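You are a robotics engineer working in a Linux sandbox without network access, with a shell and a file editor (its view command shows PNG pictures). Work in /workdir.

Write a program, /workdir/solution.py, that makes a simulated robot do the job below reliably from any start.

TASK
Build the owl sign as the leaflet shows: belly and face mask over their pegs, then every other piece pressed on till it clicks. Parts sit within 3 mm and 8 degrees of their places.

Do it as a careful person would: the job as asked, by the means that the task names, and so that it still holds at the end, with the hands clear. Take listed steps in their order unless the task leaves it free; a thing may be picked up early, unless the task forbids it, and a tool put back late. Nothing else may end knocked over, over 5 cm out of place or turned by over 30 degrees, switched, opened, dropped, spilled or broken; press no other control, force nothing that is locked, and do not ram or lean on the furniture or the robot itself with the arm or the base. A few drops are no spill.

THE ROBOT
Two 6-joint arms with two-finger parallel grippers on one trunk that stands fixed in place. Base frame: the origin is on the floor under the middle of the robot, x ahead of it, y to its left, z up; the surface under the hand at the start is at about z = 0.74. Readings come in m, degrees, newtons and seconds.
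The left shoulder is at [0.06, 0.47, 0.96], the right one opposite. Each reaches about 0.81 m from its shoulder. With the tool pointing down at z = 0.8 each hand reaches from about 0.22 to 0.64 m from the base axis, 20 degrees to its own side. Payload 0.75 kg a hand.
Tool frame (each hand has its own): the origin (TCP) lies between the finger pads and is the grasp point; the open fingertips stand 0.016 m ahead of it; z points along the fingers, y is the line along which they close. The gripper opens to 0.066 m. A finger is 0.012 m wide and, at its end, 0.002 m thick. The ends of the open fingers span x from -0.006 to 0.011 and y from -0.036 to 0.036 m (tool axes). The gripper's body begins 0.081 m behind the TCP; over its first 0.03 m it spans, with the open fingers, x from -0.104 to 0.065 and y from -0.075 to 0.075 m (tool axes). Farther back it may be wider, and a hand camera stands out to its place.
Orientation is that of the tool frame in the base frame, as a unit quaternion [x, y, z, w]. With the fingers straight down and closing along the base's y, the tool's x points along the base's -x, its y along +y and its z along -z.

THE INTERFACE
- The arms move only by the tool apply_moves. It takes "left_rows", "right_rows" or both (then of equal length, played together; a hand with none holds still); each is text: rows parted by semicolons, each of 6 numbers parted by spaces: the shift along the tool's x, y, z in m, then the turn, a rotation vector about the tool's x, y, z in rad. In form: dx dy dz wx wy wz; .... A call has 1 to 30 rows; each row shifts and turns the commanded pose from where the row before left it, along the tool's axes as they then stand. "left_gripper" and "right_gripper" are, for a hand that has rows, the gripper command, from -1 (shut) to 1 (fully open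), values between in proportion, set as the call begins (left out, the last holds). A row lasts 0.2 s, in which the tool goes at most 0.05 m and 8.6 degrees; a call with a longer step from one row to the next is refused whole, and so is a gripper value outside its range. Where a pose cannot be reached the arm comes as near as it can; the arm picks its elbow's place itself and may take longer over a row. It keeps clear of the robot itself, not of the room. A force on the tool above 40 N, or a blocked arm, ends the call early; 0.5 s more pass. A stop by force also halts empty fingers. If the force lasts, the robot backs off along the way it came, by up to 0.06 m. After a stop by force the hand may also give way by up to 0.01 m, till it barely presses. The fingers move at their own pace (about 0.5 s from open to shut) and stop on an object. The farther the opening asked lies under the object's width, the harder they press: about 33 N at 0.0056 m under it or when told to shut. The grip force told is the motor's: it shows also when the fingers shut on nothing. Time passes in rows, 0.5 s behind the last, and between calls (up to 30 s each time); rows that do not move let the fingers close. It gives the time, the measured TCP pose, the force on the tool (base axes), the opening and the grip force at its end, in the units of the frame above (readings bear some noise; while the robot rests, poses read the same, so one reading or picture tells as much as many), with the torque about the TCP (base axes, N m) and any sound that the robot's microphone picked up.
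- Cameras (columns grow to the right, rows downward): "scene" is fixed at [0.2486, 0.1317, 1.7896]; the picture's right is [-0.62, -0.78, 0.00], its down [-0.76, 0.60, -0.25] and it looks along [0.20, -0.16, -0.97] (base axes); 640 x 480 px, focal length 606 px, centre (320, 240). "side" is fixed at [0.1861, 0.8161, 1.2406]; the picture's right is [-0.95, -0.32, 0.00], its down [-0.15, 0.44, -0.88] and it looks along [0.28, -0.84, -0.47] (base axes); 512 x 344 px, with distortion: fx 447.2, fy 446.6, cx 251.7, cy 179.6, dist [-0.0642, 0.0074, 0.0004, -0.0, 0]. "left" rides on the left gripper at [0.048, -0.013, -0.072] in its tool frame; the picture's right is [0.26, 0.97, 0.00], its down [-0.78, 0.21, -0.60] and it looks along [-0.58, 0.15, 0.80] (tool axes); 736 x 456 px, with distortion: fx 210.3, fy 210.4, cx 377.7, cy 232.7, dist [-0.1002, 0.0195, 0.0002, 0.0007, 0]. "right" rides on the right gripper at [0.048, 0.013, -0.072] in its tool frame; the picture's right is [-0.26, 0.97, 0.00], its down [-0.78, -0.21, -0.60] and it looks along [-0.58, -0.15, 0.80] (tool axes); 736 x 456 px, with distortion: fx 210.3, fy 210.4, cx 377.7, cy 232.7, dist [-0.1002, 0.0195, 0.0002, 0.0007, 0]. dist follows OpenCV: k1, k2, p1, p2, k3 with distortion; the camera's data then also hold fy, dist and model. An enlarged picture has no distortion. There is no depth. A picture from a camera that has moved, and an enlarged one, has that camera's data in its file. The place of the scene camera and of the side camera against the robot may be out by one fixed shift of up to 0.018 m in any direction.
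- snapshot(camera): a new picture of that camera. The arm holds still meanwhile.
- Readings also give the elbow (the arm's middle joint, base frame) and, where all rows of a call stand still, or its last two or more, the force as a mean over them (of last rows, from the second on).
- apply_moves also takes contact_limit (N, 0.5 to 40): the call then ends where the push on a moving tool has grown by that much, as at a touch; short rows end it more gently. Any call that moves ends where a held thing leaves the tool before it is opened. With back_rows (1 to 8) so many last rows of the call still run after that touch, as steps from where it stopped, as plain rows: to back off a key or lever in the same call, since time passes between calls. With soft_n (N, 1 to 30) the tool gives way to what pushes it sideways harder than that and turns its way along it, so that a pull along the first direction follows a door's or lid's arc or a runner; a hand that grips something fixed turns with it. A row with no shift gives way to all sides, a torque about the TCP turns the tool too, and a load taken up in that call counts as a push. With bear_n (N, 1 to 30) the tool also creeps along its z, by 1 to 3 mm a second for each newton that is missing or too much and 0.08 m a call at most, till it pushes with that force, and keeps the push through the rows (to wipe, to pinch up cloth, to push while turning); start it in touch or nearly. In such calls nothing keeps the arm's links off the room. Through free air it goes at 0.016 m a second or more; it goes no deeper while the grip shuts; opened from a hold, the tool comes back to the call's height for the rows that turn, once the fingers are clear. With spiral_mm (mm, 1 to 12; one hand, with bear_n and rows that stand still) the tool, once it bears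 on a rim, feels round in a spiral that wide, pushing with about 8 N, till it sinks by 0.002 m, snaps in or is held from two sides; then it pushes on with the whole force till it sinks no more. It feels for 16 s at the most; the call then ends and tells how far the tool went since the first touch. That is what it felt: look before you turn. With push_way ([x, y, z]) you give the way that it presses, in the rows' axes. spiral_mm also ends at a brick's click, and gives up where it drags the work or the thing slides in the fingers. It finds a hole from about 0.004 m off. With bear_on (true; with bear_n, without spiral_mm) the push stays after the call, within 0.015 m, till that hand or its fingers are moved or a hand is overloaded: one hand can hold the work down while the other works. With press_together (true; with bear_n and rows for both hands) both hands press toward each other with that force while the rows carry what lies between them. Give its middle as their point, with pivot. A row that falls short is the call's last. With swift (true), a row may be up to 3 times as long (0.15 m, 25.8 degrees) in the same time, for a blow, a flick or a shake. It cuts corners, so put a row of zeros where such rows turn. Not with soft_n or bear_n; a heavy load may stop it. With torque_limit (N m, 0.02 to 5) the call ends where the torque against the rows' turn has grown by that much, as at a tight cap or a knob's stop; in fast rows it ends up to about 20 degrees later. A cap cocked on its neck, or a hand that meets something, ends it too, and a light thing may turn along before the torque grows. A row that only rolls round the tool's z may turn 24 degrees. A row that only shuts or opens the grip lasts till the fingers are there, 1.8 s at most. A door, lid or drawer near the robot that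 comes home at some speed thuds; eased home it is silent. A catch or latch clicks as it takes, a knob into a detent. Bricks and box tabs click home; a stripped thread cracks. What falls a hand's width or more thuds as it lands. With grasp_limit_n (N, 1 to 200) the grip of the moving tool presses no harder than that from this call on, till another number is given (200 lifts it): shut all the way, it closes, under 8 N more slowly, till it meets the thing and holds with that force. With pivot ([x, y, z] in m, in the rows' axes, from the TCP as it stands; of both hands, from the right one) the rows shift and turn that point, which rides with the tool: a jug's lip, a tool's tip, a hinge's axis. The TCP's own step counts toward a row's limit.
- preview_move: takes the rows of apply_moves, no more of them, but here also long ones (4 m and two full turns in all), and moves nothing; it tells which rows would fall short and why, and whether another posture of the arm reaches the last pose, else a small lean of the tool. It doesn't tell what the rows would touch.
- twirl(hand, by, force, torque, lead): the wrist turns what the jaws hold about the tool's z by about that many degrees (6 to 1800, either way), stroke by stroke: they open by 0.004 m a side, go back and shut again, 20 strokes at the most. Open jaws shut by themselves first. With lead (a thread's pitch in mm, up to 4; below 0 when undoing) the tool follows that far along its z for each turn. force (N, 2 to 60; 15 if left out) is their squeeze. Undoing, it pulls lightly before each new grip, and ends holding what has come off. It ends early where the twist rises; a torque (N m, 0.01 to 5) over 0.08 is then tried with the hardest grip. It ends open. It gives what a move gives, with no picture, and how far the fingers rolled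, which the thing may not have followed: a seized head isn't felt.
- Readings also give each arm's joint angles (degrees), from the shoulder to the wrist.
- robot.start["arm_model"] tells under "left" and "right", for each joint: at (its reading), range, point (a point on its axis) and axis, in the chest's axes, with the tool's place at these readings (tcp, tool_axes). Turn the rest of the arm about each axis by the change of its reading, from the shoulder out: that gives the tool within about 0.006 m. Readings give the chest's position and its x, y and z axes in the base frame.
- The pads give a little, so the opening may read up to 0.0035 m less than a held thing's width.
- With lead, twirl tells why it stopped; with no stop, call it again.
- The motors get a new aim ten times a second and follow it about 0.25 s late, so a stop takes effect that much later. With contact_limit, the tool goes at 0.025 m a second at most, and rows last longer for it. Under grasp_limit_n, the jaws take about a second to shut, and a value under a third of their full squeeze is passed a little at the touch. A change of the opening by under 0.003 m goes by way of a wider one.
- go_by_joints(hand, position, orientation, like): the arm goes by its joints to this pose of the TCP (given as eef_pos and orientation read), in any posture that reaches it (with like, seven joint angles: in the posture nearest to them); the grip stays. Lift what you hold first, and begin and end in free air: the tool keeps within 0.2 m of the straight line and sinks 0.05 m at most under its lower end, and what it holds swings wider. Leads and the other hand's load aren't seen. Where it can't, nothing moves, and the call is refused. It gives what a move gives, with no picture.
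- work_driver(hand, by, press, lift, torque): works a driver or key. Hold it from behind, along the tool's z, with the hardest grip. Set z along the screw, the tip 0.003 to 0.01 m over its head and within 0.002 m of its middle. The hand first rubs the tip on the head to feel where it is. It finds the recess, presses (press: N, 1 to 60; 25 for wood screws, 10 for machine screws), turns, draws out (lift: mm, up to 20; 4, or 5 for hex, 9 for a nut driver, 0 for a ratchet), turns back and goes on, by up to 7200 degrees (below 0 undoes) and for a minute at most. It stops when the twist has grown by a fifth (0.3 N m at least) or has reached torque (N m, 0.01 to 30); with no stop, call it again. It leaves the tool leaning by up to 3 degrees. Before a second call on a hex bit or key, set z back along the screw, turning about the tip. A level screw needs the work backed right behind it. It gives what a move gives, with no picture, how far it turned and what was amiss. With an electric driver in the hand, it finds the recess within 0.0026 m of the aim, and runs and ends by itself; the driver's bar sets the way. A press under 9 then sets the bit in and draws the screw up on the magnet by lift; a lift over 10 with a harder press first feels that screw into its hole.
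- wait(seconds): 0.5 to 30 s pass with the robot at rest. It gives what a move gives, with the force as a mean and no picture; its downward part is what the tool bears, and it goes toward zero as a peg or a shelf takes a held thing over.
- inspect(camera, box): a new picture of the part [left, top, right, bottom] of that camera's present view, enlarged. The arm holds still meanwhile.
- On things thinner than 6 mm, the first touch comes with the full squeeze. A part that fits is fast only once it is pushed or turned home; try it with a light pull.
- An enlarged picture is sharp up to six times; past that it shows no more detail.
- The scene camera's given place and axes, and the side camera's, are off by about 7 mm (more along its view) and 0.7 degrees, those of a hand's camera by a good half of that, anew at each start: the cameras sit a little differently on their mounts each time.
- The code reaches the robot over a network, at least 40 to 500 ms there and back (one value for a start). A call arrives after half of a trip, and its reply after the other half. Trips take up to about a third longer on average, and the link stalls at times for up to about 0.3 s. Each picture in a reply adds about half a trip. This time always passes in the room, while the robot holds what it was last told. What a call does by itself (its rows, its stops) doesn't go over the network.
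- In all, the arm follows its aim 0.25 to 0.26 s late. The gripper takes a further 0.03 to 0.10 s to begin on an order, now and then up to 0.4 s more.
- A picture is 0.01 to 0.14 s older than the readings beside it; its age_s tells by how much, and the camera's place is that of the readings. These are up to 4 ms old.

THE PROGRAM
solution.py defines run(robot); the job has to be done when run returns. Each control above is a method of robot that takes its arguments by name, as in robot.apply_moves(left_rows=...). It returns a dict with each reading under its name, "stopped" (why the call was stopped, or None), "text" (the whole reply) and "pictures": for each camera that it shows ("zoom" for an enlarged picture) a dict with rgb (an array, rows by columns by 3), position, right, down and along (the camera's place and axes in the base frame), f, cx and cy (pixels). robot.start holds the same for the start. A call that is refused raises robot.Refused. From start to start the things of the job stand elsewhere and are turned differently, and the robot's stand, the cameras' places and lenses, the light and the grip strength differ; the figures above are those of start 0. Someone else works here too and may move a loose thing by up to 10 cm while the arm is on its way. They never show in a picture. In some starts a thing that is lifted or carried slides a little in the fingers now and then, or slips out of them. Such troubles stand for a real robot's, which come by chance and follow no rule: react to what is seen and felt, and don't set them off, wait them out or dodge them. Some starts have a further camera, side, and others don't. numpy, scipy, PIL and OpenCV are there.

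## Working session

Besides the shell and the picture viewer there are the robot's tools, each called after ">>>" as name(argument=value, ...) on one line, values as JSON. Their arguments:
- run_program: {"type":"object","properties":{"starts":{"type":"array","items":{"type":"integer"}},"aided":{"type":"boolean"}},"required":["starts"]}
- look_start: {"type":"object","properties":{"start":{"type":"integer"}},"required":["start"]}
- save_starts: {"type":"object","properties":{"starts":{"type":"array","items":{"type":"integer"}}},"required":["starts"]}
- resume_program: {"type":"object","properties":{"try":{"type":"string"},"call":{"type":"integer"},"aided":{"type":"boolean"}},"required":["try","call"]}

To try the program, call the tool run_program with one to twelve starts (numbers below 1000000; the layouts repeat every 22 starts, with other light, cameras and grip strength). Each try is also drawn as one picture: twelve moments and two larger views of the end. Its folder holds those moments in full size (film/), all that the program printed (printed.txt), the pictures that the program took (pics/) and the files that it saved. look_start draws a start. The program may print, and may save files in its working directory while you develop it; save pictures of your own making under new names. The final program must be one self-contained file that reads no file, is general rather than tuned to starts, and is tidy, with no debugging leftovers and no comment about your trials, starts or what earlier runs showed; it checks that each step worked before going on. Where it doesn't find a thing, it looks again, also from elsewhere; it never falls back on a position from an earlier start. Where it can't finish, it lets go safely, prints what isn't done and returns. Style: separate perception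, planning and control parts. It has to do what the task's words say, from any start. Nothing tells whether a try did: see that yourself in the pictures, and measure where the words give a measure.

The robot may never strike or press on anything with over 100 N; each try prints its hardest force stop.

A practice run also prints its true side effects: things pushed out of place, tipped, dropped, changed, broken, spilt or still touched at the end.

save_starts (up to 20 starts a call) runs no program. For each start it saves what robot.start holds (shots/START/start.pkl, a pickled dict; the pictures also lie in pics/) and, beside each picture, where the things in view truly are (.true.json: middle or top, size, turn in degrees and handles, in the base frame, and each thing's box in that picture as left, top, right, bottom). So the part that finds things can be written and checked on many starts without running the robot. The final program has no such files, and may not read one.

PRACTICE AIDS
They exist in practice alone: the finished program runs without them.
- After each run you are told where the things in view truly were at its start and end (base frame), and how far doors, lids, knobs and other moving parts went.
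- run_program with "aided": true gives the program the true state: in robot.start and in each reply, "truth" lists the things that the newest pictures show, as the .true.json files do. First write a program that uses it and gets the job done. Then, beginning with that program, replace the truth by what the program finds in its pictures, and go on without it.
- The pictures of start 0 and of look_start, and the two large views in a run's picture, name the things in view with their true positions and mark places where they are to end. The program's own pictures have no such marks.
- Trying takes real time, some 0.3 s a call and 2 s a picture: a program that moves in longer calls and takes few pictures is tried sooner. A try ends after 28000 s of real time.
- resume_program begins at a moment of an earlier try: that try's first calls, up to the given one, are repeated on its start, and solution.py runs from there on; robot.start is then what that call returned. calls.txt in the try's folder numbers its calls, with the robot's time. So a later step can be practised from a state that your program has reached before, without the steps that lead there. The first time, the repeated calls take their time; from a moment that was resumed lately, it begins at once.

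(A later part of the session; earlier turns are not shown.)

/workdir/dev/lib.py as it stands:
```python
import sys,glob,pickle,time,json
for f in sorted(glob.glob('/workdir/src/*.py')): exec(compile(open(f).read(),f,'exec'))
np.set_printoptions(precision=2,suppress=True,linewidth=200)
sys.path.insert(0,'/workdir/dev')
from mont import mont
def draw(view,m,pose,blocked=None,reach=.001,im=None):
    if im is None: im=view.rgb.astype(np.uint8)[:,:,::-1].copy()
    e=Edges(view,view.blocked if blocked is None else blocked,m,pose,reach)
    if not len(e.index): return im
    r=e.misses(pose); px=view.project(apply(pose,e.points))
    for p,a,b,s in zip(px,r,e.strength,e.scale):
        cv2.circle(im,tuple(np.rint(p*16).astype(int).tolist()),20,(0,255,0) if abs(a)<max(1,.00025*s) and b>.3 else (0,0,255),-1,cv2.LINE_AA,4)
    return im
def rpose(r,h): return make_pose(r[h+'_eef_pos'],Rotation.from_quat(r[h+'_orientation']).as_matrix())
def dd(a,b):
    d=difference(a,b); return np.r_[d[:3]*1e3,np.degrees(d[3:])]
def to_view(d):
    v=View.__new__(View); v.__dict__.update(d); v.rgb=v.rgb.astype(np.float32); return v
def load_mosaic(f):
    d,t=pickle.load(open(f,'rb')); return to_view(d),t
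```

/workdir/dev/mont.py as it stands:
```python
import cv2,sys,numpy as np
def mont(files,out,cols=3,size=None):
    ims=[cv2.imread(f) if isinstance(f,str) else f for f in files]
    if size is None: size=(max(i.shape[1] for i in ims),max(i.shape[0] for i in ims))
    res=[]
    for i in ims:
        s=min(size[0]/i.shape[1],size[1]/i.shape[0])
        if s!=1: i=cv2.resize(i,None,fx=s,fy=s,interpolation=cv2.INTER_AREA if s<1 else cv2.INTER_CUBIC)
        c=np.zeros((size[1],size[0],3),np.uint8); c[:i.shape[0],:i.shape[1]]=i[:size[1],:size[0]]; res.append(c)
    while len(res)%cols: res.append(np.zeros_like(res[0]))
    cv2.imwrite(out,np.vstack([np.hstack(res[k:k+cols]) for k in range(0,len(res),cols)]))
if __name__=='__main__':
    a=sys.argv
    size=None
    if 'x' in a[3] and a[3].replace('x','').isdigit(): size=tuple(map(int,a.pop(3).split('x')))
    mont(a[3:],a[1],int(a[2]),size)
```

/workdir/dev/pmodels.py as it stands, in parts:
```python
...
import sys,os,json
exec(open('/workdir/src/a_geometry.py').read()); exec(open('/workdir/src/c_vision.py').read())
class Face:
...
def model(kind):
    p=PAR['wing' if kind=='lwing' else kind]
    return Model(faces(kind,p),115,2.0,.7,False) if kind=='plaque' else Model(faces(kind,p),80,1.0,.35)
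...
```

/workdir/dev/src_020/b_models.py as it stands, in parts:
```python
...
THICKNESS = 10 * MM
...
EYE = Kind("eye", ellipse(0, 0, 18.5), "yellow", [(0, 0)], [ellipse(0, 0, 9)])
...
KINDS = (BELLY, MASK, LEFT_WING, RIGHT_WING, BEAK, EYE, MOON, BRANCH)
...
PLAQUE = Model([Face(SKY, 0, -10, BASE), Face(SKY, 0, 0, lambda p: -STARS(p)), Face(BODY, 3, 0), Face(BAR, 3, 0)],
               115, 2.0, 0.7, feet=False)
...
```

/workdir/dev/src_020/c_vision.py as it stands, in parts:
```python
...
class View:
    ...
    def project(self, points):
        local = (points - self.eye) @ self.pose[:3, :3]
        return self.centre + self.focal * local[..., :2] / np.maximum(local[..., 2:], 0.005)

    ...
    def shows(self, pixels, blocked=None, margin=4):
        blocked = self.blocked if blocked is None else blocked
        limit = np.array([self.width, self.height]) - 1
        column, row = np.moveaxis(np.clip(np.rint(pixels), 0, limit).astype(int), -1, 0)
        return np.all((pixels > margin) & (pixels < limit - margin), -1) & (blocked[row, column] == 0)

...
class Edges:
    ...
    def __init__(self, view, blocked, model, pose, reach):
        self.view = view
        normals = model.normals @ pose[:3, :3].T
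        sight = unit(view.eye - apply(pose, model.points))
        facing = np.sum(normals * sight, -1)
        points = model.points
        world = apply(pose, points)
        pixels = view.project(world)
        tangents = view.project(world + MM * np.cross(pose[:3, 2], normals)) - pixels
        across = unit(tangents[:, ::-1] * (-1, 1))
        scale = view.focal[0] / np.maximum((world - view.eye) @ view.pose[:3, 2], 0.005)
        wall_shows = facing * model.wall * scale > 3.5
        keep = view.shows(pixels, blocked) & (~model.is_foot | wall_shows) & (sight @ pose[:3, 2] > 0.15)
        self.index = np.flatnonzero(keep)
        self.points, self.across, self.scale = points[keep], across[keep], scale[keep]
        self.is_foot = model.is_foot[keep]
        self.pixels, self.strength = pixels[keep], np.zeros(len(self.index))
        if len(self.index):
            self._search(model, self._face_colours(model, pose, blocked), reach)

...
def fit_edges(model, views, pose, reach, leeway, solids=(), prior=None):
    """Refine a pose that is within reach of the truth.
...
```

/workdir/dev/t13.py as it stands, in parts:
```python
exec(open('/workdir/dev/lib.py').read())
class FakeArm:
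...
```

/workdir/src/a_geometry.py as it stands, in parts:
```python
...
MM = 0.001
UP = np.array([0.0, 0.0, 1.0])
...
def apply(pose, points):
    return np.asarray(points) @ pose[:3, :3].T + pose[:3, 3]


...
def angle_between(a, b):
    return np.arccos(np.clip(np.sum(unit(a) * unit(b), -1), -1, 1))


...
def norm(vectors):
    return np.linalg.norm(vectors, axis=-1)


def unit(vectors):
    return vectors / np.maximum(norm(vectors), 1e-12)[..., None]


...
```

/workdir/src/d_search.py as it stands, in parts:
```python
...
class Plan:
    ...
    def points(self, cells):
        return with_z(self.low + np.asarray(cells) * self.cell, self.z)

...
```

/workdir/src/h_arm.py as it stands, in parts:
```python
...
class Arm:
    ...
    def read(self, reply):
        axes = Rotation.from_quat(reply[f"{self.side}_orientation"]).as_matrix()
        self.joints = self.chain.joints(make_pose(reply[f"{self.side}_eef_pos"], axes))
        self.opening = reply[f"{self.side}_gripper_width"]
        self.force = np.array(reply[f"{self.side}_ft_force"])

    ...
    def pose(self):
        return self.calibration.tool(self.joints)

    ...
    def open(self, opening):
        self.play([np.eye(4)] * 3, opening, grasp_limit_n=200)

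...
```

```bash
cd /workdir; cat > dev/sum.sh <<'E'
#!/bin/bash
# sum.sh RUN : steps, setbacks, sounds
for d in runs/$1_start*; do echo "## $d"; grep -E "SETBACK|TEXT|DONE|offset|Traceback" $d/out.txt | sed -E "s/ +/ /g; s/TEXT \['heard: snap'\] None/SNAP/; s/=== //" | awk '{ $2=""; printf "%s; ", $0}' | sed -E 's/ +/ /g' | cut -c1-${2:-1500}; echo; done
E
chmod +x dev/sum.sh; dev/sum.sh 021; grep -n "STEP beak" runs/021_start7/out.txt | head -1
```

```text
## runs/021_start13
77 plaque see_plaque<offset<seat sup 0.94 n 616 e 0.20 moved [ 0.5 -0.1 0. 0. -0. -0.1] 0.1s; 78 piece belly see_piece<offset<seat merit 1.27 moved [ 0.6 -0.8 -4.2 2. -1.2 -1.2] at [498.6 46.3 772.2] tilt 2.5 0.1s; 78 offset belly [0.7 1.8] [ 0.2 -0. 0.4 -2.1 1.1 -1. ]; 78 DONE belly; 118 plaque see_plaque<offset<seat sup 0.66 n 416 e 0.22 moved [ 0.1 0.2 -0.1 -0. -0.1 0. ] 1.2s; 119 piece face mask see_piece<offset<seat merit 0.96 moved [ 0.9 0.1 -4.8 -0.2 -0.3 -0. ] at [501.3 -36.2 773.2] tilt 0.1 0.1s; 119 offset face mask [0.7 0.5] [-0.4 0.5 0.4 0.1 -0.1 -0.1]; 119 DONE face mask; 152 SNAP; 156 DONE left wing; 185 SNAP; 189 DONE right wing; 240 SNAP; 244 DONE beak; 278 SNAP; 282 DONE eye; 314 SNAP; 318 DONE eye; 377 SNAP; 381 DONE moon; 440 SNAP; 444 DONE branch; 

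## runs/021_start2
72 plaque see_plaque<offset<seat sup 0.98 n 593 e 0.24 moved [-0. -0.8 -0.1 -0. -0. 0.2] 0.1s; 73 piece belly see_piece<offset<seat merit 1.26 moved [ 0.2 -0.6 -3.6 -1. -0.5 0. ] at [434.2 11.4 771.8] tilt 1.1 0.1s; 73 offset belly [0.7 0.6] [-0.5 0.3 0.1 0.6 -0.8 -0.2]; 73 DONE belly; 129 plaque see_plaque<offset<seat sup 0.70 n 465 e 0.23 moved [-0.1 -0.2 0.1 -0. 0. -0. ] 1.3s; 130 piece face mask see_piece<offset<seat merit 0.95 moved [ 0.1 0.1 -3.6 -0.1 0.7 0.2] at [516.6 11. 773.3] tilt 0.9 0.1s; 130 offset face mask [0.9 0.9] [-0.7 0.3 0.4 -0.6 0. 0.2]; 130 DONE face mask; 162 SNAP; 166 DONE left wing; 220 SNAP; 224 DONE right wing; 270 SNAP; 272 TEXT ['heard: pop'] None; 274 DONE beak; 305 SNAP; 309 DONE eye; 341 SNAP; 344 SNAP; 345 DONE eye; 405 SNAP; 409 DONE moon; 470 SETBACK branch the plaque is not where it was; 503 SETBACK branch the plaque is not where it was; 543 SNAP; 547 DONE branch; 

## runs/021_start7
101 plaque see_plaque<offset<seat sup 0.97 n 626 e 0.20 moved [ 0.2 -0. 0.2 -0. -0. 0. ] 0.1s; 102 piece belly see_piece<offset<seat merit 1.18 moved [ 0. -0.9 -4.7 -0.5 0.9 0.3] at [525. -39.2 772. ] tilt 0.8 0.1s; 102 offset belly [0.4 0.4] [ 0.2 -0.3 -0. -0.3 0.8 0.3]; 102 DONE belly; 139 plaque see_plaque<offset<seat sup 0.81 n 497 e 0.14 moved [ 0.1 0.5 0.1 -0. -0. 0. ] 0.2s; 140 piece face mask see_piece<offset<seat merit 0.92 moved [ 0.7 0.5 -4.3 -0.8 -0.2 0.1] at [530.7 42.8 771.9] tilt 0.4 0.2s; 140 offset face mask [0.3 0.2] [-0.2 0.2 -0.1 -0.4 0.1 0. ]; 140 DONE face mask; 170 SNAP; 174 DONE left wing; 208 SNAP; 209 TEXT ['heard: pop'] None; 212 DONE right wing; 262 plaque see_plaque<offset<seat sup 0.96 n 323 e 0.23 moved [-0.1 0.5 -0.2 -0. -0.1 -0. ] 0.1s; 263 piece beak see_piece<offset<seat merit 0.00 moved [-0. -0. 0.1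 -3.1 2.5 0. ] at [541. 27.3 778.3] tilt 0.0 0.1s; 264 piece beak see_piece<offset<seat merit 0.00 moved [ 0.3 -0.2 0.8 -21.6 -37.7 0. ] at [533.1 7.6 793. ] tilt 0.0 0.1s; 264 SETBACK beak the beak is not where it was; 272 offset beak [11.7 10.2] [ 8.8 -2.8 2.1 15.4 31.9 3.1]; 275 SETBACK beak no grasp of the beak is within reach; 283 offset beak [11.7 10.1] [ 8.8 -2.8 2.1 14.8 32. 2.5]; 289 SETBACK beak no grasp of the beak is within reach; 298 offset beak [11.6 10.2] [ 8.8 -2.8 2.1 15.3 31.9 3.1]; 310 SETBACK beak the beak sits oddly in the hand; 326 offset beak [14.5 8.5] [ 9.2 -5.9 1.3 16.8 25.6 -11.1]; 329 SETBACK beak no grasp of the beak 

## runs/021_start8
72 plaque see_plaque<offset<seat sup 0.97 n 621 e 0.19 moved [-0. 0.3 -0.1 -0. -0. -0. ] 0.1s; 73 piece belly see_piece<offset<seat merit 1.26 moved [-0.2 0.6 -4.7 0.3 -1.1 0.5] at [456.9 41.1 772.4] tilt 1.1 0.1s; 73 offset belly [0.7 1. ] [-0.4 -0.2 0.3 1.2 0.4 0.5]; 73 DONE belly; 125 plaque see_plaque<offset<seat sup 0.93 n 461 e 0.21 moved [-0.4 0.3 -0.2 0. -0. 0. ] 0.1s; 126 piece face mask see_piece<offset<seat merit 0.89 moved [-0.1 0.5 -5.2 -0.5 0.3 -0.2] at [538.8 41. 772.4] tilt 0.4 0.1s; 126 offset face mask [0.3 0.4] [-0.3 -0.1 0.1 -0.4 -0.1 -0.1]; 126 DONE face mask; 154 SNAP; 158 DONE left wing; 188 SNAP; 192 DONE right wing; 243 SNAP; 244 TEXT ['heard: pop'] None; 247 DONE beak; 277 SNAP; 281 DONE eye; 312 SNAP; 316 DONE eye; 370 SNAP; 371 TEXT ['heard: pop'] None; 372 SNAP; 374 DONE moon; 399 SETBACK branch the plaque is not where it was; 433 SETBACK branch the plaque is not where it was; 468 SETBACK branch the plaque is not where it was; 471 TEXT ['stopped in row 30 (right hand): the held thing left the tool; the commanded pose is now the measured one'] stopped in row 30 (right hand): the held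 thing left the tool; the commanded pose is now the measured one; 507 SNAP; 511 DONE branch; 

218: 212  447.3 === STEP beak
```

View /workdir/runs/021_start8/film.png

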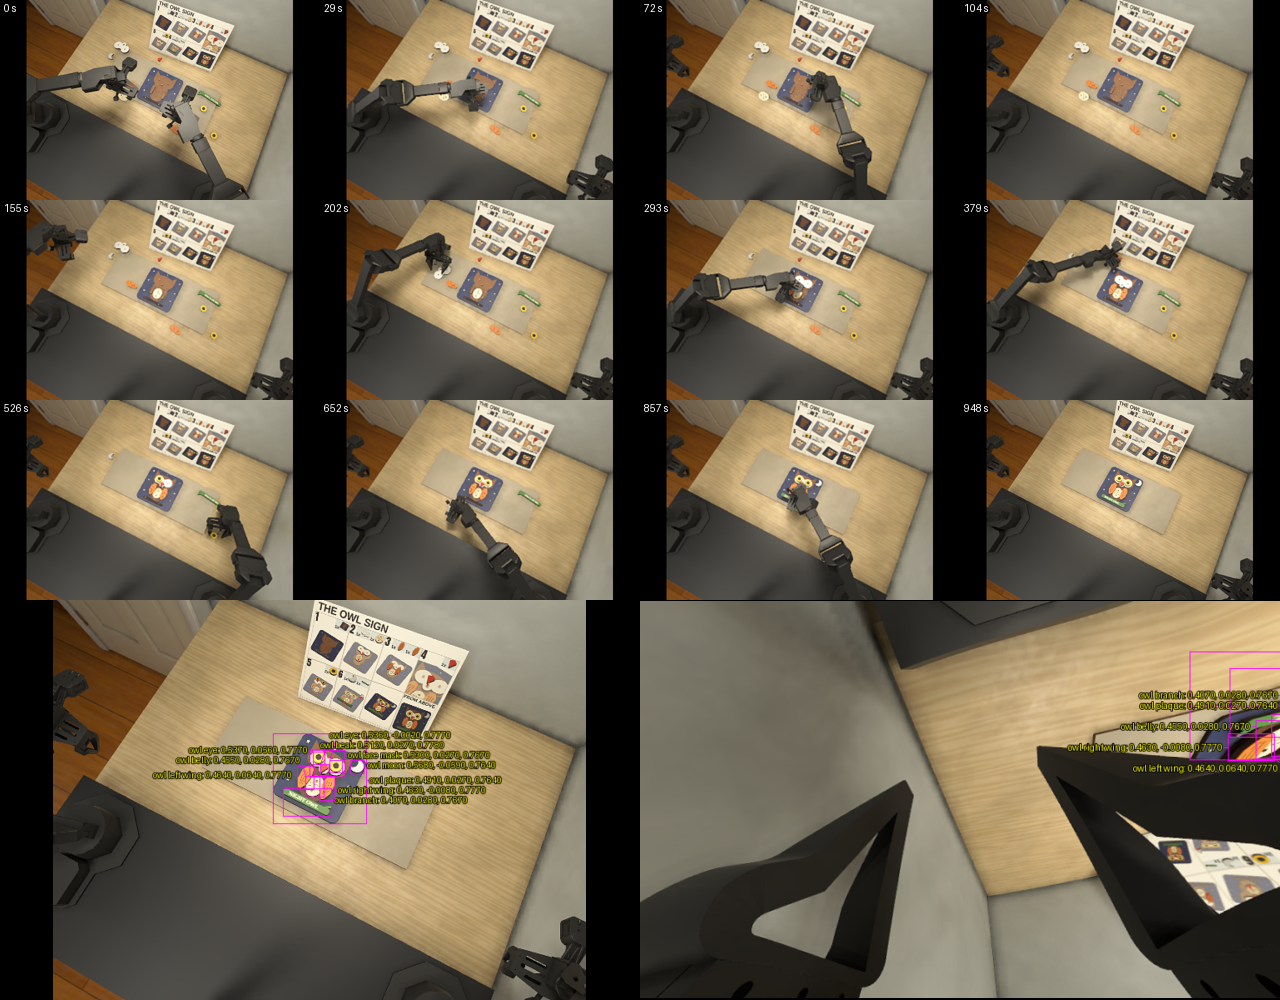

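```bash
cd /workdir && f(){ awk -v a=$2 -v b=$3 '$1>=a && $1<=b' runs/$1/out.txt | cut -c1-170; echo; }; f 021_start8 234 247; f 021_start8 366 374; f 021_start2 266 274;  f 021_start7 204 212; f 021_start7 232 264
```

```text
 234  429.2 plaque see_plaque<hover<put_on sup 0.99 n 552 e 0.19 moved [ 0.3  0.4  0.3 -0.1  0.  -0.1] 0.1s
 235  431.3  mv l approach<hover<put_on p [513.8  46.5 805.6] err [-0.3  0.5 -1.7  0.   0.1 -0. ] F [ 0.2 -1.5  1. ] w 20.2
 236  432.4  cr l approach<hover err [-0.3  0.4  4.   0.  -0.1 -0.1] F [-2.9  3.5 -0.8] w 20.2
 237  433.4  cr l lower<put_on err [-0.7  0.8  6.5  0.3  0.1 -0.1] F [-3.2  3.5  0.9] w 20.2
 238  434.4  cr l lower<put_on err [-0.6  1.1  3.7  0.3  0.3  0.3] F [-2.9  3.9  1.1] w 20.2
 239  435.4  cr l lower<put_on err [ 0.6 -0.2  2.   0.1  0.   0.1] F [-3.3  3.3  1. ] w 20.2
 240  436.4  cr l lower<put_on err [ 1.5 -1.3  2.1 -0.1 -0.2 -0. ] F [-0.6 -0.6  2.1] w 20.2
 241  437.4  cr l lower<put_on err [-0.2 -0.4 -2.  -0.2  0.1 -0.2] F [ 1.6 -0.5 -0.2] w 20.2
 241  437.4 lower put_on left -2.0
 242  438.6  cr l press<put_on err [514.2  45.2 791.3] F [ 0.8 -0.4  1.4] w 20.2
 243  439.8   TEXT ['heard: snap'] None
 243  439.8  cr l press<put_on err [514.6  45.2 789.9] F [-6.2  6.4  4.8] w 20.2
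 244  440.8   TEXT ['heard: pop'] None
 244  440.8  relax l moved [ 1.  -0.8  2.5  0.   0.1 -0. ] F [-5.7  4.  -0.8]
 245  441.8  relax l moved [-0.  -0.1  0.1 -0.   0.  -0. ] F [-5.4  5.4  0.4]
 246  443.6  open l moved [0. 0. 0. 0. 0. 0.] F [-1.7  2.  -0.7] w 25.0
 247  446.2  mv l rise<let_go<put_on p [515.4  45.7 829.9] err [-0.2  1.4 -7.5  0.4 -0.1  0.1] F [ 0.6 -0.9 -1.2] w 25.0
 247  446.2 === DONE beak
 247  446.2 === STEP eye

 366  664.7  cr r lower<put_on err [ 0.1 -1.5  2.1 -0.3  0.1  0.2] F [-1.6 -1.2  1.8] w 38.4
 367  665.7  cr r lower<put_on err [ 0.4 -1.3  1.1 -0.3 -0.1 -0. ] F [-0.8 -1.4  1.5] w 38.4
 368  666.9  cr r lower<put_on err [ 0.6 -1.3 -0.8 -0.2  0.1 -0.1] F [-1.6 -1.4  1.5] w 38.4
 368  666.9 lower put_on left -0.8
 369  668.1  cr r press<put_on err [569.6 -51.4 776. ] F [-4.3 -3.3  3.8] w 38.4
 370  669.3   TEXT ['heard: snap'] None
 370  669.3  cr r press<put_on err [569.7 -51.3 775.1] F [-7.1 -5.7  6.2] w 38.4
 371  670.3   TEXT ['heard: pop'] None
 371  670.3  relax r moved [-0.2 -0.4 -0.  -0.1  0.2  0. ] F [0.7 0.  1.5]
 372  671.3   TEXT ['heard: snap'] None
 372  671.3  relax r moved [ 0.2  0.2 -0.1 -0.1 -0.3 -0.1] F [1.8 0.  3.7]
 373  673.1  open r moved [-0.2  0.5  0.2  0.1  0.1  0. ] F [-0.5 -1.1  0.7] w 43.8
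 374  675.7  mv r rise<let_go<put_on p [567.  -53.2 811.4] err [-2.5 -2.3 -8.8 -0.5  1.2  0.1] F [ 0.2  0.3 -2.4] w 43.8
 374  675.7 === DONE moon
 374  675.7 === STEP branch

 266  517.9  cr r lower<put_on err [-0.1 -1.2  4.7 -0.3  0.4  0.1] F [-1.1 -2.8  0.8] w 20.3
 267  519.0  cr r lower<put_on err [ 0.8 -0.5  3.2  0.   0.3 -0.1] F [-0.7  0.3  1. ] w 20.3
 268  520.1  cr r lower<put_on err [ 0.8 -0.1  1.4  0.2  0.1 -0.1] F [ 0.6 -0.7  2. ] w 20.3
 269  521.2  cr r lower<put_on err [ 0.9  0.   0.  -0.1  0.1  0. ] F [-1.6 -3.1  2. ] w 20.3
 269  521.2 lower put_on left 0.0
 270  522.5   TEXT ['heard: snap'] None
 270  522.5  cr r press<put_on err [486.7   5.2 788.9] F [ 0.  -1.3  2.3] w 20.3
 271  523.7  relax r moved [ 0.   0.  -0.4  0.2  0.1 -0.2] F [-0.5 -0.1 -1.2]
 272  524.8   TEXT ['heard: pop'] None
 272  524.8  relax r moved [-0.1 -0.3 -0.  -0.3 -0.   0. ] F [-1.1 -1.3 -0.2]
 273  526.1  open r moved [ 0.7 -0.7  0.3 -0.2 -0.2 -0. ] F [-0.5 -0.9 -0.6] w 25.5
 274  528.8  mv r rise<let_go<put_on p [486.    2.3 828.6] err [-1.3 -2.  -5.2 -0.5  0.3 -0. ] F [ 1.1  1.5 -2.3] w 25.5
 274  528.8 === DONE beak
 274  528.8 === STEP eye

 204  435.1  cr r lower<put_on err [-1.2 -0.6  1.3 -0.3  0.4  0.3] F [-0.3 -0.9  2.2] w 33.4
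 205  436.2  cr r lower<put_on err [-1.5 -0.4  0.1 -0.5  0.2  0.3] F [ 0.3 -1.   0.4] w 33.3
 205  436.2 lower put_on left 0.1
 206  437.6  cr r press<put_on err [560.1 -31.5 787.8] F [0.2 0.7 3.3] w 33.3
 207  439.0  cr r press<put_on err [560.1 -31.1 787.1] F [-1.6 -2.2  6. ] w 33.3
 208  440.5   TEXT ['heard: snap'] None
 208  440.5  cr r press<put_on err [560.3 -31.  786.9] F [-7.  -6.6 10.2] w 33.4
 209  441.7   TEXT ['heard: pop'] None
 209  441.7  relax r moved [ 0.7  0.1  0.1  0.3 -0.1  0.1] F [ 2.  -0.4  4.5]
 210  442.9  relax r moved [-0.1 -0.  -0.   0.1 -0.  -0.2] F [1.9 0.  2.2]
 211  444.4  open r moved [ 0.8 -0.5  0.4 -0.1 -0.1 -0. ] F [-0.8 -0.9  1.1] w 38.2
 212  447.3  mv r rise<let_go<put_on p [562.5 -32.7 829.2] err [ 0.8 -1.2 -3.2 -0.5 -0.1 -0.3] F [ 4.3  3.  -1.4] w 38.2
 212  447.3 === DONE right wing
 212  447.3 === STEP beak

 232  494.5  mv r travel<hover<put_on p [522.8  17.5 817.4] err [-2.3 -1.8 -6.4 -1.   0.4  0.3] F [-3.4 -3.6  1.3] w 20.3
 233  494.5 load beak sup 0.78 n 33 e 0.71 moved [ 3.4  8.3 -5.5 -0.6 -9.7 -4.6] tilt 9.4 tip [-3.5 -2.7 -0.2] 0.0s
 234  494.5 plaque see_plaque<hover<put_on sup 0.92 n 253 e 0.20 moved [ 0.2  0.4  0.1 -0.1  0.1 -0. ] 0.1s
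 235  497.5  mv r approach<hover<put_on p [528.4   8.9 813. ] err [ 3.4 -1.8 -0.1 -0.  -0.2 -0.3] F [-2.3 -1.4  0.5] w 20.3
 236  498.9  cr r approach<hover err [ 0.9  1.6  5.2  0.2 -0.4 -0.1] F [1.2 0.2 1. ] w 20.3
 237  500.1  cr r approach<hover err [-0.5  0.6  1.3 -0.1  0.2 -0.2] F [1.1 0.4 0.3] w 20.3
 238  501.3  cr r lower<put_on err [-0.6  0.4  7.6 -0.1  0.2 -0.2] F [-0.1 -0.8  1.6] w 20.3
 239  502.5  cr r lower<put_on err [-0.9  0.4  4.4 -0.3  0.1 -0. ] F [-0.7 -1.2 -0.3] w 20.3
 240  503.7  cr r lower<put_on err [-1.4 -0.4  1.2 -0.4  0.4 -0. ] F [-3.6 -3.3  2.4] w 20.3
 241  504.9  cr r lower<put_on err [-0.5 -0.2  0.7 -0.3  0.1  0.2] F [-4.1 -3.7  2. ] w 20.3
 241  504.9 lower put_on left 0.7
 242  506.3  cr r press<put_on err [525.5  11.1 799.5] F [-3.8 -3.1  3. ] w 20.3
 243  507.7  cr r press<put_on err [526.3  11.5 799.3] F [-3.5 -2.9  4.5] w 20.3
 244  509.1  cr r press<put_on err [527.4  11.9 799.3] F [ 0.6 -0.6  4.3] w 20.3
 245  510.5  cr r press<put_on err [528.4  12.2 798.7] F [-3.7 -3.   7.2] w 20.3
 246  511.9  cr r press<put_on err [529.7  12.9 798.4] F [-1.1 -2.4  7.9] w 20.3
 247  513.3  cr r press<put_on err [530.7  13.1 798.4] F [-1.9 -1.4  8.6] w 20.3
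 248  514.7  cr r press<put_on err [531.5  13.7 798.1] F [-1.4 -2.2 11.5] w 20.3
 249  516.1  cr r press<put_on err [532.3  14.4 797.8] F [-0.9 -1.8 13.4] w 20.3
 250  517.5  cr r press<put_on err [533.6  14.6 797.6] F [ 0.1 -0.9 12.8] w 20.3
 251  518.9  cr r press<put_on err [533.9  14.7 796.7] F [-0.4 -2.3 15. ] w 20.3
 252  520.4  cr r press<put_on err [534.8  14.6 795. ] F [-1.6 -3.2 15.4] w 20.3
 253  521.8  cr r press<put_on err [535.8  15.2 794. ] F [ 0.3 -1.1 15.3] w 20.3
 254  523.2  cr r press<put_on err [535.8  15.6 793.7] F [-3.7 -3.9 17.4] w 20.3
 255  524.8  cr r press<put_on err [535.8  16.6 793.2] F [-2.1 -2.3 18.6] w 20.3
 256  526.2  cr r press<put_on err [535.8  17.7 792.2] F [-3.  -2.8 19.2] w 20.3
 257  527.6  cr r press<put_on err [535.9  18.5 791.7] F [-2.4 -1.8 18.5] w 20.3
 258  528.8  relax r moved [-0.  -0.1  0.8  0.4 -0.1 -0.1] F [2.  1.5 2. ]
 259  530.0  relax r moved [-0.1 -0.2  0.1 -0.2  0.   0. ] F [1.8 1.8 0.7]
 260  531.6  open r moved [-0.9 -0.   0.2 -0.  -0.   0.1] F [4.3 4.7 0.7] w 25.2
 261  534.4  mv r rise<let_go<put_on p [532.6  16.6 831.3] err [-2.2 -1.6 -6.5 -0.7  0.8  0.3] F [ 1.6  1.2 -1.7] w 25.4
 262  534.4 plaque see_plaque<offset<seat sup 0.96 n 323 e 0.23 moved [-0.1  0.5 -0.2 -0.  -0.1 -0. ] 0.1s
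 263  534.4 piece beak see_piece<offset<seat merit 0.00 moved [-0.  -0.   0.1 -3.1  2.5  0. ] at [541.   27.3 778.3] tilt 0.0 0.1s
 264  534.4 piece beak see_piece<offset<seat merit 0.00 moved [  0.3  -0.2   0.8 -21.6 -37.7   0. ] at [533.1   7.6 793. ] tilt 0.0 0.1s
 264  534.4 === SETBACK beak the beak is not where it was
```

```bash
cd /workdir && grep -E " load " runs/021_start*/out.txt | grep -E "beak|moon|sup 0\.[0-6]" | sed 's/runs.021_start//; s/out.txt://' | cut -c1-160; grep -E " plaque " runs/021_start*/out.txt | grep -E "sup 0\.[0-7]" | sed 's/runs.021_start//; s/out.txt://' | cut -c1-140; python3 dev/mont.py view/m.png 3 640x400 runs/021_start7/o023[13]_load.jpg runs/021_start7/o0263_piece.jpg runs/021_start8/o039[89]_plaque.jpg runs/021_start2/o0469_plaque.jpg
```

```text
13/ 208  388.9 load beak sup 0.91 n 43 e 0.93 moved [-1.  -0.1 -0.7  5.1  4.   0.4] tilt 6.2 tip [ 1.9  3.9 -6.9] 0.1s
13/ 227  432.0 load beak sup 1.00 n 51 e 0.34 moved [ 0.   0.   1.   1.3 -1.7  0.2] tilt 0.7 tip [-2.4  3.  -6.9] 0.0s
13/ 230  440.2 load beak sup 0.97 n 50 e 0.60 moved [-0.4 -0.  -1.5 -2.1 -2.3 -0.3] tilt 3.6 tip [-2.7  2.8 -5.6] 0.0s
13/ 339  639.0 load moon sup 0.86 n 85 e 0.52 moved [ 4.1 -1.3  0.2  2.1  0.7  0.4] tilt 26.2 tip [ -1.6   1.5 -11.1] 0.0s
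13/ 362  694.8 load moon sup 0.94 n 90 e 0.31 moved [-4.3  1.1  0.2  0.5  0.2  6. ] tilt 1.5 tip [ 5.8 -1.  -6.5] 0.0s
13/ 364  699.2 load moon sup 0.99 n 95 e 0.24 moved [ 0.   0.  -0.   0.7 -0.2 -0.1] tilt 1.5 tip [ 5.8 -0.9 -6.4] 0.0s
2/ 245  487.6 load beak sup 1.00 n 45 e 0.26 moved [ 2.  -0.1  1.3 -5.9  4.3 -0.1] tilt 2.3 tip [ 1.   4.  -6.4] 0.0s
2/ 247  494.9 load beak sup 0.96 n 45 e 0.35 moved [ 0.   0.4 -0.8 -1.   3.2  0.2] tilt 4.3 tip [ 1.3  4.2 -5.5] 0.0s
2/ 260  510.4 load beak sup 0.95 n 45 e 0.15 moved [ 0.1  0.  -0.   1.8  2.3  0.6] tilt 2.9 tip [ 1.5  4.3 -5.2] 0.1s
2/ 366  696.4 load moon sup 0.90 n 92 e 0.58 moved [-1.9 12.  -0.8 -3.  -0.9 12.8] tilt 17.2 tip [  5.5  -3.3 -12.4] 0.5s
2/ 392  757.5 load moon sup 1.00 n 91 e 0.38 moved [-1.2 -0.3  0.1  0.2  0.6 -0.2] tilt 1.8 tip [-2.8  1.  -6. ] 0.0s
2/ 394  763.6 load moon sup 0.99 n 90 e 0.47 moved [-0.1  0.   0.3 -0.9 -0.4 -0.3] tilt 1.2 tip [-2.9  1.  -6.2] 0.0s
7/ 230  484.6 load beak sup 1.00 n 38 e 0.37 moved [ 1.2  0.8  0.2 -1.  -1.4  0.2] tilt 1.7 tip [-0.8  6.2 -6.1] 0.0s
7/ 233  494.5 load beak sup 0.78 n 33 e 0.71 moved [ 3.4  8.3 -5.5 -0.6 -9.7 -4.6] tilt 9.4 tip [-3.5 -2.7 -0.2] 0.0s
7/ 310  643.4 load beak sup 0.41 n 16 e 0.69 moved [ -3.    4.2   1.2 -17.1  -8.4  -5.3] tilt 24.0 tip [ 6.1 -0.4 -5.7] 0.5s
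8/ 211  388.6 load beak sup 1.00 n 52 e 0.51 moved [ 1.2 -0.1  0.1  0.3 -0.1  0.7] tilt 0.4 tip [-0.2  3.8 -4. ] 0.0s
8/ 231  424.8 load beak sup 0.73 n 30 e 0.68 moved [ 1.  -1.2 -1.9 -1.9 -2.8  0. ] tilt 2.7 tip [-0.9  6.1 -3.7] 0.0s
8/ 233  429.2 load beak sup 0.96 n 42 e 0.58 moved [-0.1 -0.4  1.1  3.2 -1.3 -1.2] tilt 3.6 tip [-1.2  6.  -5. ] 0.0s
8/ 336  602.9 load moon sup 0.97 n 91 e 0.63 moved [ 3.   3.  -0.2 -0.6  1.4  7.7] tilt 2.0 tip [ 6.1 -2.3 -6.1] 0.1s
8/ 358  652.1 load moon sup 1.00 n 94 e 0.57 moved [ 0.7 -0.7 -0.3  0.4 -1.5 -0.5] tilt 1.2 tip [-2.  -0.  -5.6] 0.0s
8/ 360  658.1 load moon sup 1.00 n 95 e 0.17 moved [-0.   0.   0.4  0.  -0.3 -0.1] tilt 0.6 tip [-2.  -0.  -5.9] 0.0s
13/  32   76.0 plaque see_plaque<calibrate<persist sup 0.34 n 222 e 0.38 moved [18.  20.1 -2.5 -3.4 -0.8  0.6] 1.6s
13/ 118  228.2 plaque see_plaque<offset<seat sup 0.66 n 416 e 0.22 moved [ 0.1  0.2 -0.1 -0.  -0.1  0. ] 1.2s
2/   9   23.9 plaque see_plaque<calibrate<persist sup 0.38 n 204 e 0.17 moved [11.6  3.6  7.4  1.4 -3.7 -3.1] 1.7s
2/  27   74.3 plaque see_plaque<calibrate<persist sup 0.36 n 201 e 0.17 moved [10.4 11.3  3.7 -1.2 -0.7 -0.9] 1.2s
2/ 129  264.6 plaque see_plaque<offset<seat sup 0.70 n 465 e 0.23 moved [-0.1 -0.2  0.1 -0.   0.  -0. ] 1.3s
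2/ 469  894.5 plaque see_plaque<hover<put_on sup 0.78 n 46 e 0.06 moved [ 0.5  0.3  0.3  0.3 -0.1 -0.1] 0.1s
2/ 470  894.5 plaque see_plaque<hover<put_on sup 0.00 n 0 e inf moved [0. 0. 0. 0. 0. 0.] 0.3s
8/ 399  721.2 plaque see_plaque<hover<put_on sup 0.44 n 72 e 0.26 moved [-0.8  0.3 -2.5 -0.6 -1.5 -0.4] 0.7s
8/ 433  788.5 plaque see_plaque<hover<put_on sup 0.45 n 70 e 0.29 moved [-5.1 -1.2  3.8  1.3  0.2  1.9] 0.6s
8/ 468  857.3 plaque see_plaque<hover<put_on sup 0.43 n 73 e 0.29 moved [-0.8  0.3 -1.  -0.3 -0.8 -0.2] 0.7s
```

View /workdir/view/m.png

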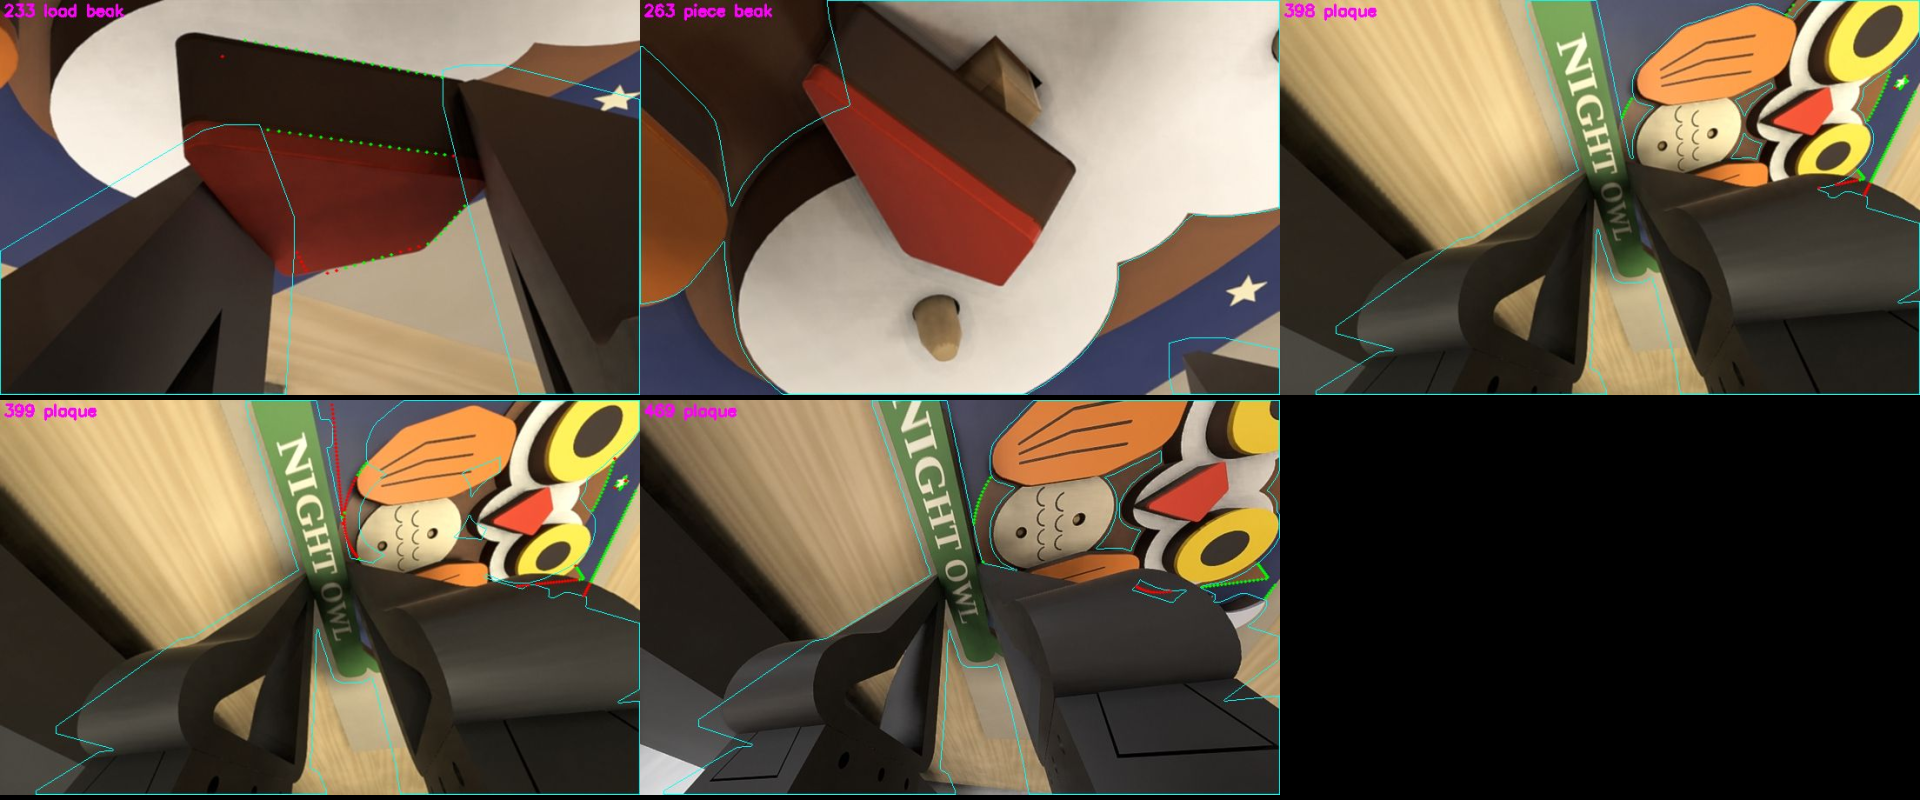

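```bash
cd /workdir && cat >> dev/lib.py <<'E'
def load_dump(d):
    D=pickle.load(open(f'/workdir/runs/{d}/dump.pkl','rb'))
    for e in D:
        v=dict(e['view']); v['rgb']=cv2.imdecode(v['rgb'],1); v['blocked']=cv2.imdecode(v['blocked'],0); e['view']=to_view(v); e['run']=d
        e['kind']=next((k for k in KINDS if e['tag'].endswith(k.name)),None)
    return D
E
cat > dev/t15.py <<'E'
exec(open('/workdir/dev/lib.py').read())
D=[e for s in (2,7,8,13) for e in load_dump(f'021_start{s}') if e['tag'].startswith('piece')]
ims=[]
for k in KINDS:
    E=[e for e in D if e['kind'] is k]
    sl=[angle_between(e['view'].eye-e['pose'][:3,3],e['pose'][:3,2]) for e in E]
    for i in np.argsort(sl)[::-1][:2]:
        e=E[i]; v=e['view']; pose=e['pose']; m=k.model
        P=apply(pose,m.points[m.is_foot]+THICKNESS*UP); N=m.normals[m.is_foot]@pose[:3,:3].T
        f=np.sum(N*unit(v.eye-P),1); j=np.argmax(f*v.shows(v.project(P))); c=v.project(P[j]-.003*UP).astype(int)
        im=v.rgb.astype(np.uint8)[:,:,::-1]; x0,y0=max(c[0]-70,0),max(c[1]-50,0); cr=cv2.resize(im[y0:y0+100,x0:x0+140],None,fx=3.3,fy=3.3,interpolation=cv2.INTER_CUBIC)
        for dz in (0,-1,-2,-10):
            q=(v.project(P[j]+dz*MM*pose[:3,2])-(x0,y0)+.5)*3.3; cv2.circle(cr,tuple(q.astype(int).tolist()),2,(255,0,0),-1)
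        cv2.putText(cr,f'{k.name} {np.degrees(sl[i]):.0f}',(4,18),0,.6,(255,0,255),2); ims.append(cr)
mont(ims,'view/m.png',4)
E
python3 dev/t15.py
```

```text
(no output)
```

View /workdir/view/m.png

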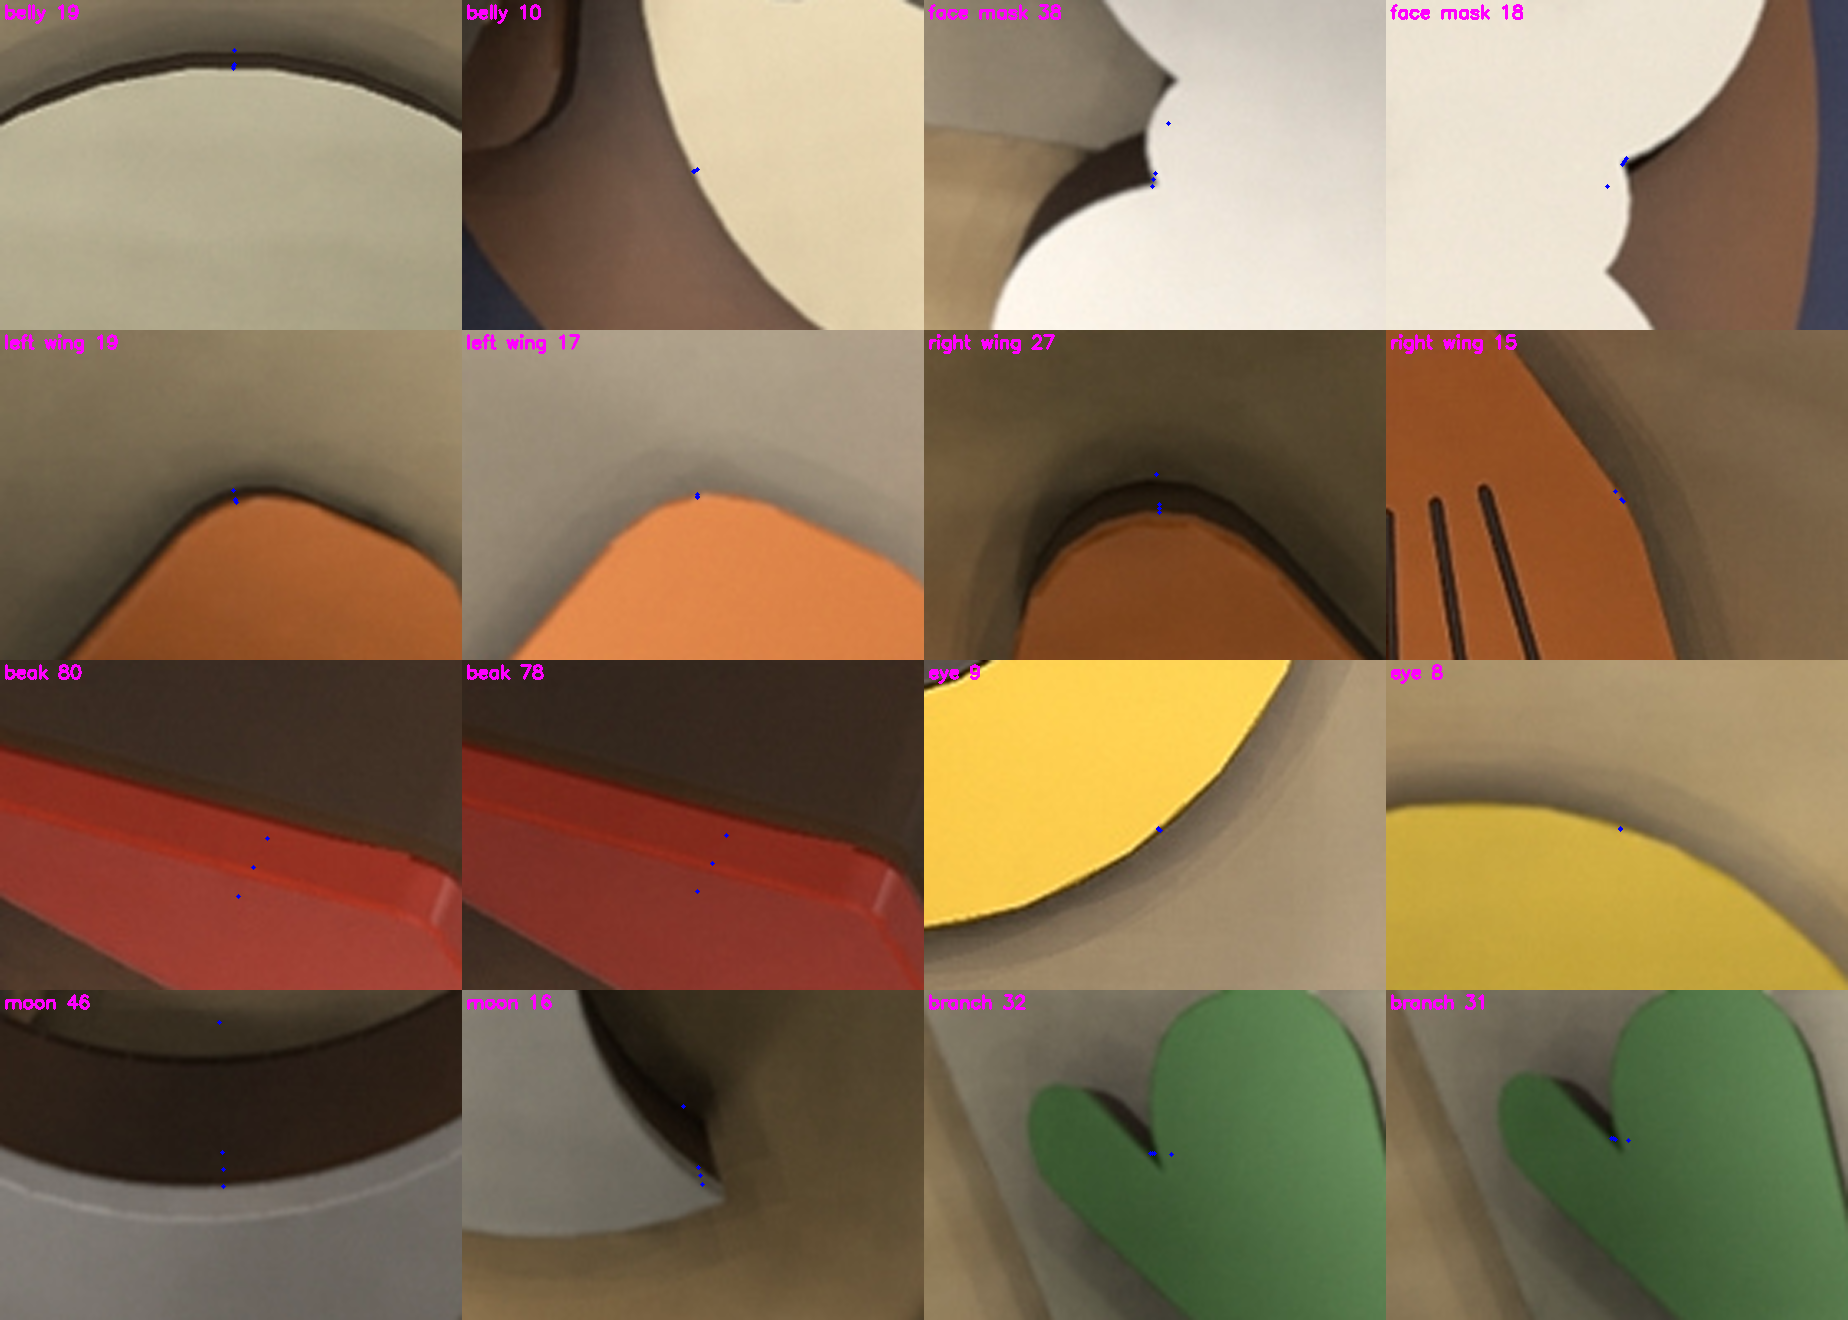

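```bash
cd /workdir && cat > dev/t16.py <<'E'
exec(open('/workdir/dev/lib.py').read())
src=open('/workdir/src/c_vision.py').read().replace("points = model.points\n","points = model.points - BAND * UP * ((facing > 0) & ~model.is_foot & (model.wall > 0) & OK(model))[:, None]\n")
exec(src)
D=[e for s in (2,7,8,13) for e in load_dump(f'021_start{s}')]
for k in KINDS+(None,):
    E=[e for e in D if e['kind'] is k][:16]
    if k is None: E=[e for e in D if e['kind'] is k][::6]
    s=f'{k.name if k else "plaque":11s} n{len(E):3d} '
    OK=lambda m: norm(m.points[:,:2])>.012 if k is EYE else True
    for BAND in (0,.001,.0015,.002,.0025):
        F=[fit_edges(k.model if k else PLAQUE,[e['view']],e['pose'],2*MM,[.004,.004,.004,.1,.1,.2],e['solids']) for e in E]
        F=[f for f in F if f.support>.4]
        s+=f'| {BAND*1e3:.1f}: n{len(F)} sup {np.mean([f.support for f in F]):.3f} e {np.mean([f.error for f in F]):.3f} '
    print(s)
E
python3 dev/t16.py
```

```text
belly       n 16 | 0.0: n16 sup 0.971 e 0.107 | 1.0: n16 sup 0.958 e 0.167 | 1.5: n16 sup 0.941 e 0.160 | 2.0: n16 sup 0.923 e 0.153 | 2.5: n16 sup 0.916 e 0.150 
face mask   n 16 | 0.0: n16 sup 0.967 e 0.150 | 1.0: n16 sup 0.949 e 0.156 | 1.5: n16 sup 0.922 e 0.163 | 2.0: n16 sup 0.903 e 0.167 | 2.5: n16 sup 0.887 e 0.169 
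left wing   n 12 | 0.0: n12 sup 0.936 e 0.216 | 1.0: n12 sup 0.937 e 0.216 | 1.5: n12 sup 0.934 e 0.218 | 2.0: n12 sup 0.934 e 0.217 | 2.5: n12 sup 0.934 e 0.219 
right wing  n 14 | 0.0: n14 sup 0.976 e 0.210 | 1.0: n14 sup 0.976 e 0.203 | 1.5: n14 sup 0.978 e 0.204 | 2.0: n14 sup 0.979 e 0.207 | 2.5: n14 sup 0.978 e 0.210 
beak        n 16 | 0.0: n12 sup 0.945 e 0.262 | 1.0: n12 sup 0.927 e 0.304 | 1.5: n12 sup 0.960 e 0.246 | 2.0: n13 sup 0.924 e 0.254 | 2.5: n13 sup 0.929 e 0.374 
eye         n 16 | 0.0: n16 sup 1.000 e 0.213 | 1.0: n16 sup 1.000 e 0.210 | 1.5: n16 sup 1.000 e 0.211 | 2.0: n16 sup 1.000 e 0.211 | 2.5: n16 sup 1.000 e 0.216 
moon        n 15 | 0.0: n15 sup 0.958 e 0.339 | 1.0: n15 sup 0.968 e 0.344 | 1.5: n15 sup 0.969 e 0.327 | 2.0: n15 sup 0.983 e 0.305 | 2.5: n15 sup 0.967 e 0.366 
branch      n 16 | 0.0: n16 sup 0.929 e 0.174 | 1.0: n16 sup 0.941 e 0.168 | 1.5: n16 sup 0.939 e 0.169 | 2.0: n16 sup 0.935 e 0.175 | 2.5: n16 sup 0.935 e 0.175 
plaque      n 25 | 0.0: n23 sup 0.937 e 0.204 | 1.0: n23 sup 0.935 e 0.228 | 1.5: n24 sup 0.913 e 0.237 | 2.0: n24 sup 0.918 e 0.250 | 2.5: n24 sup 0.912 e 0.243 
```

```bash
cd /workdir && sed -i "s/if e\['tag'\].startswith('piece')\]/if e['tag'].startswith('load')]/; s/j=np.argmax(f\*v.shows(v.project(P)))/j=np.argmax(f*v.shows(v.project(P))*v.shows(v.project(P-.01*UP)))/" dev/t15.py && python3 dev/t15.py
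```

```text
(no output)
```

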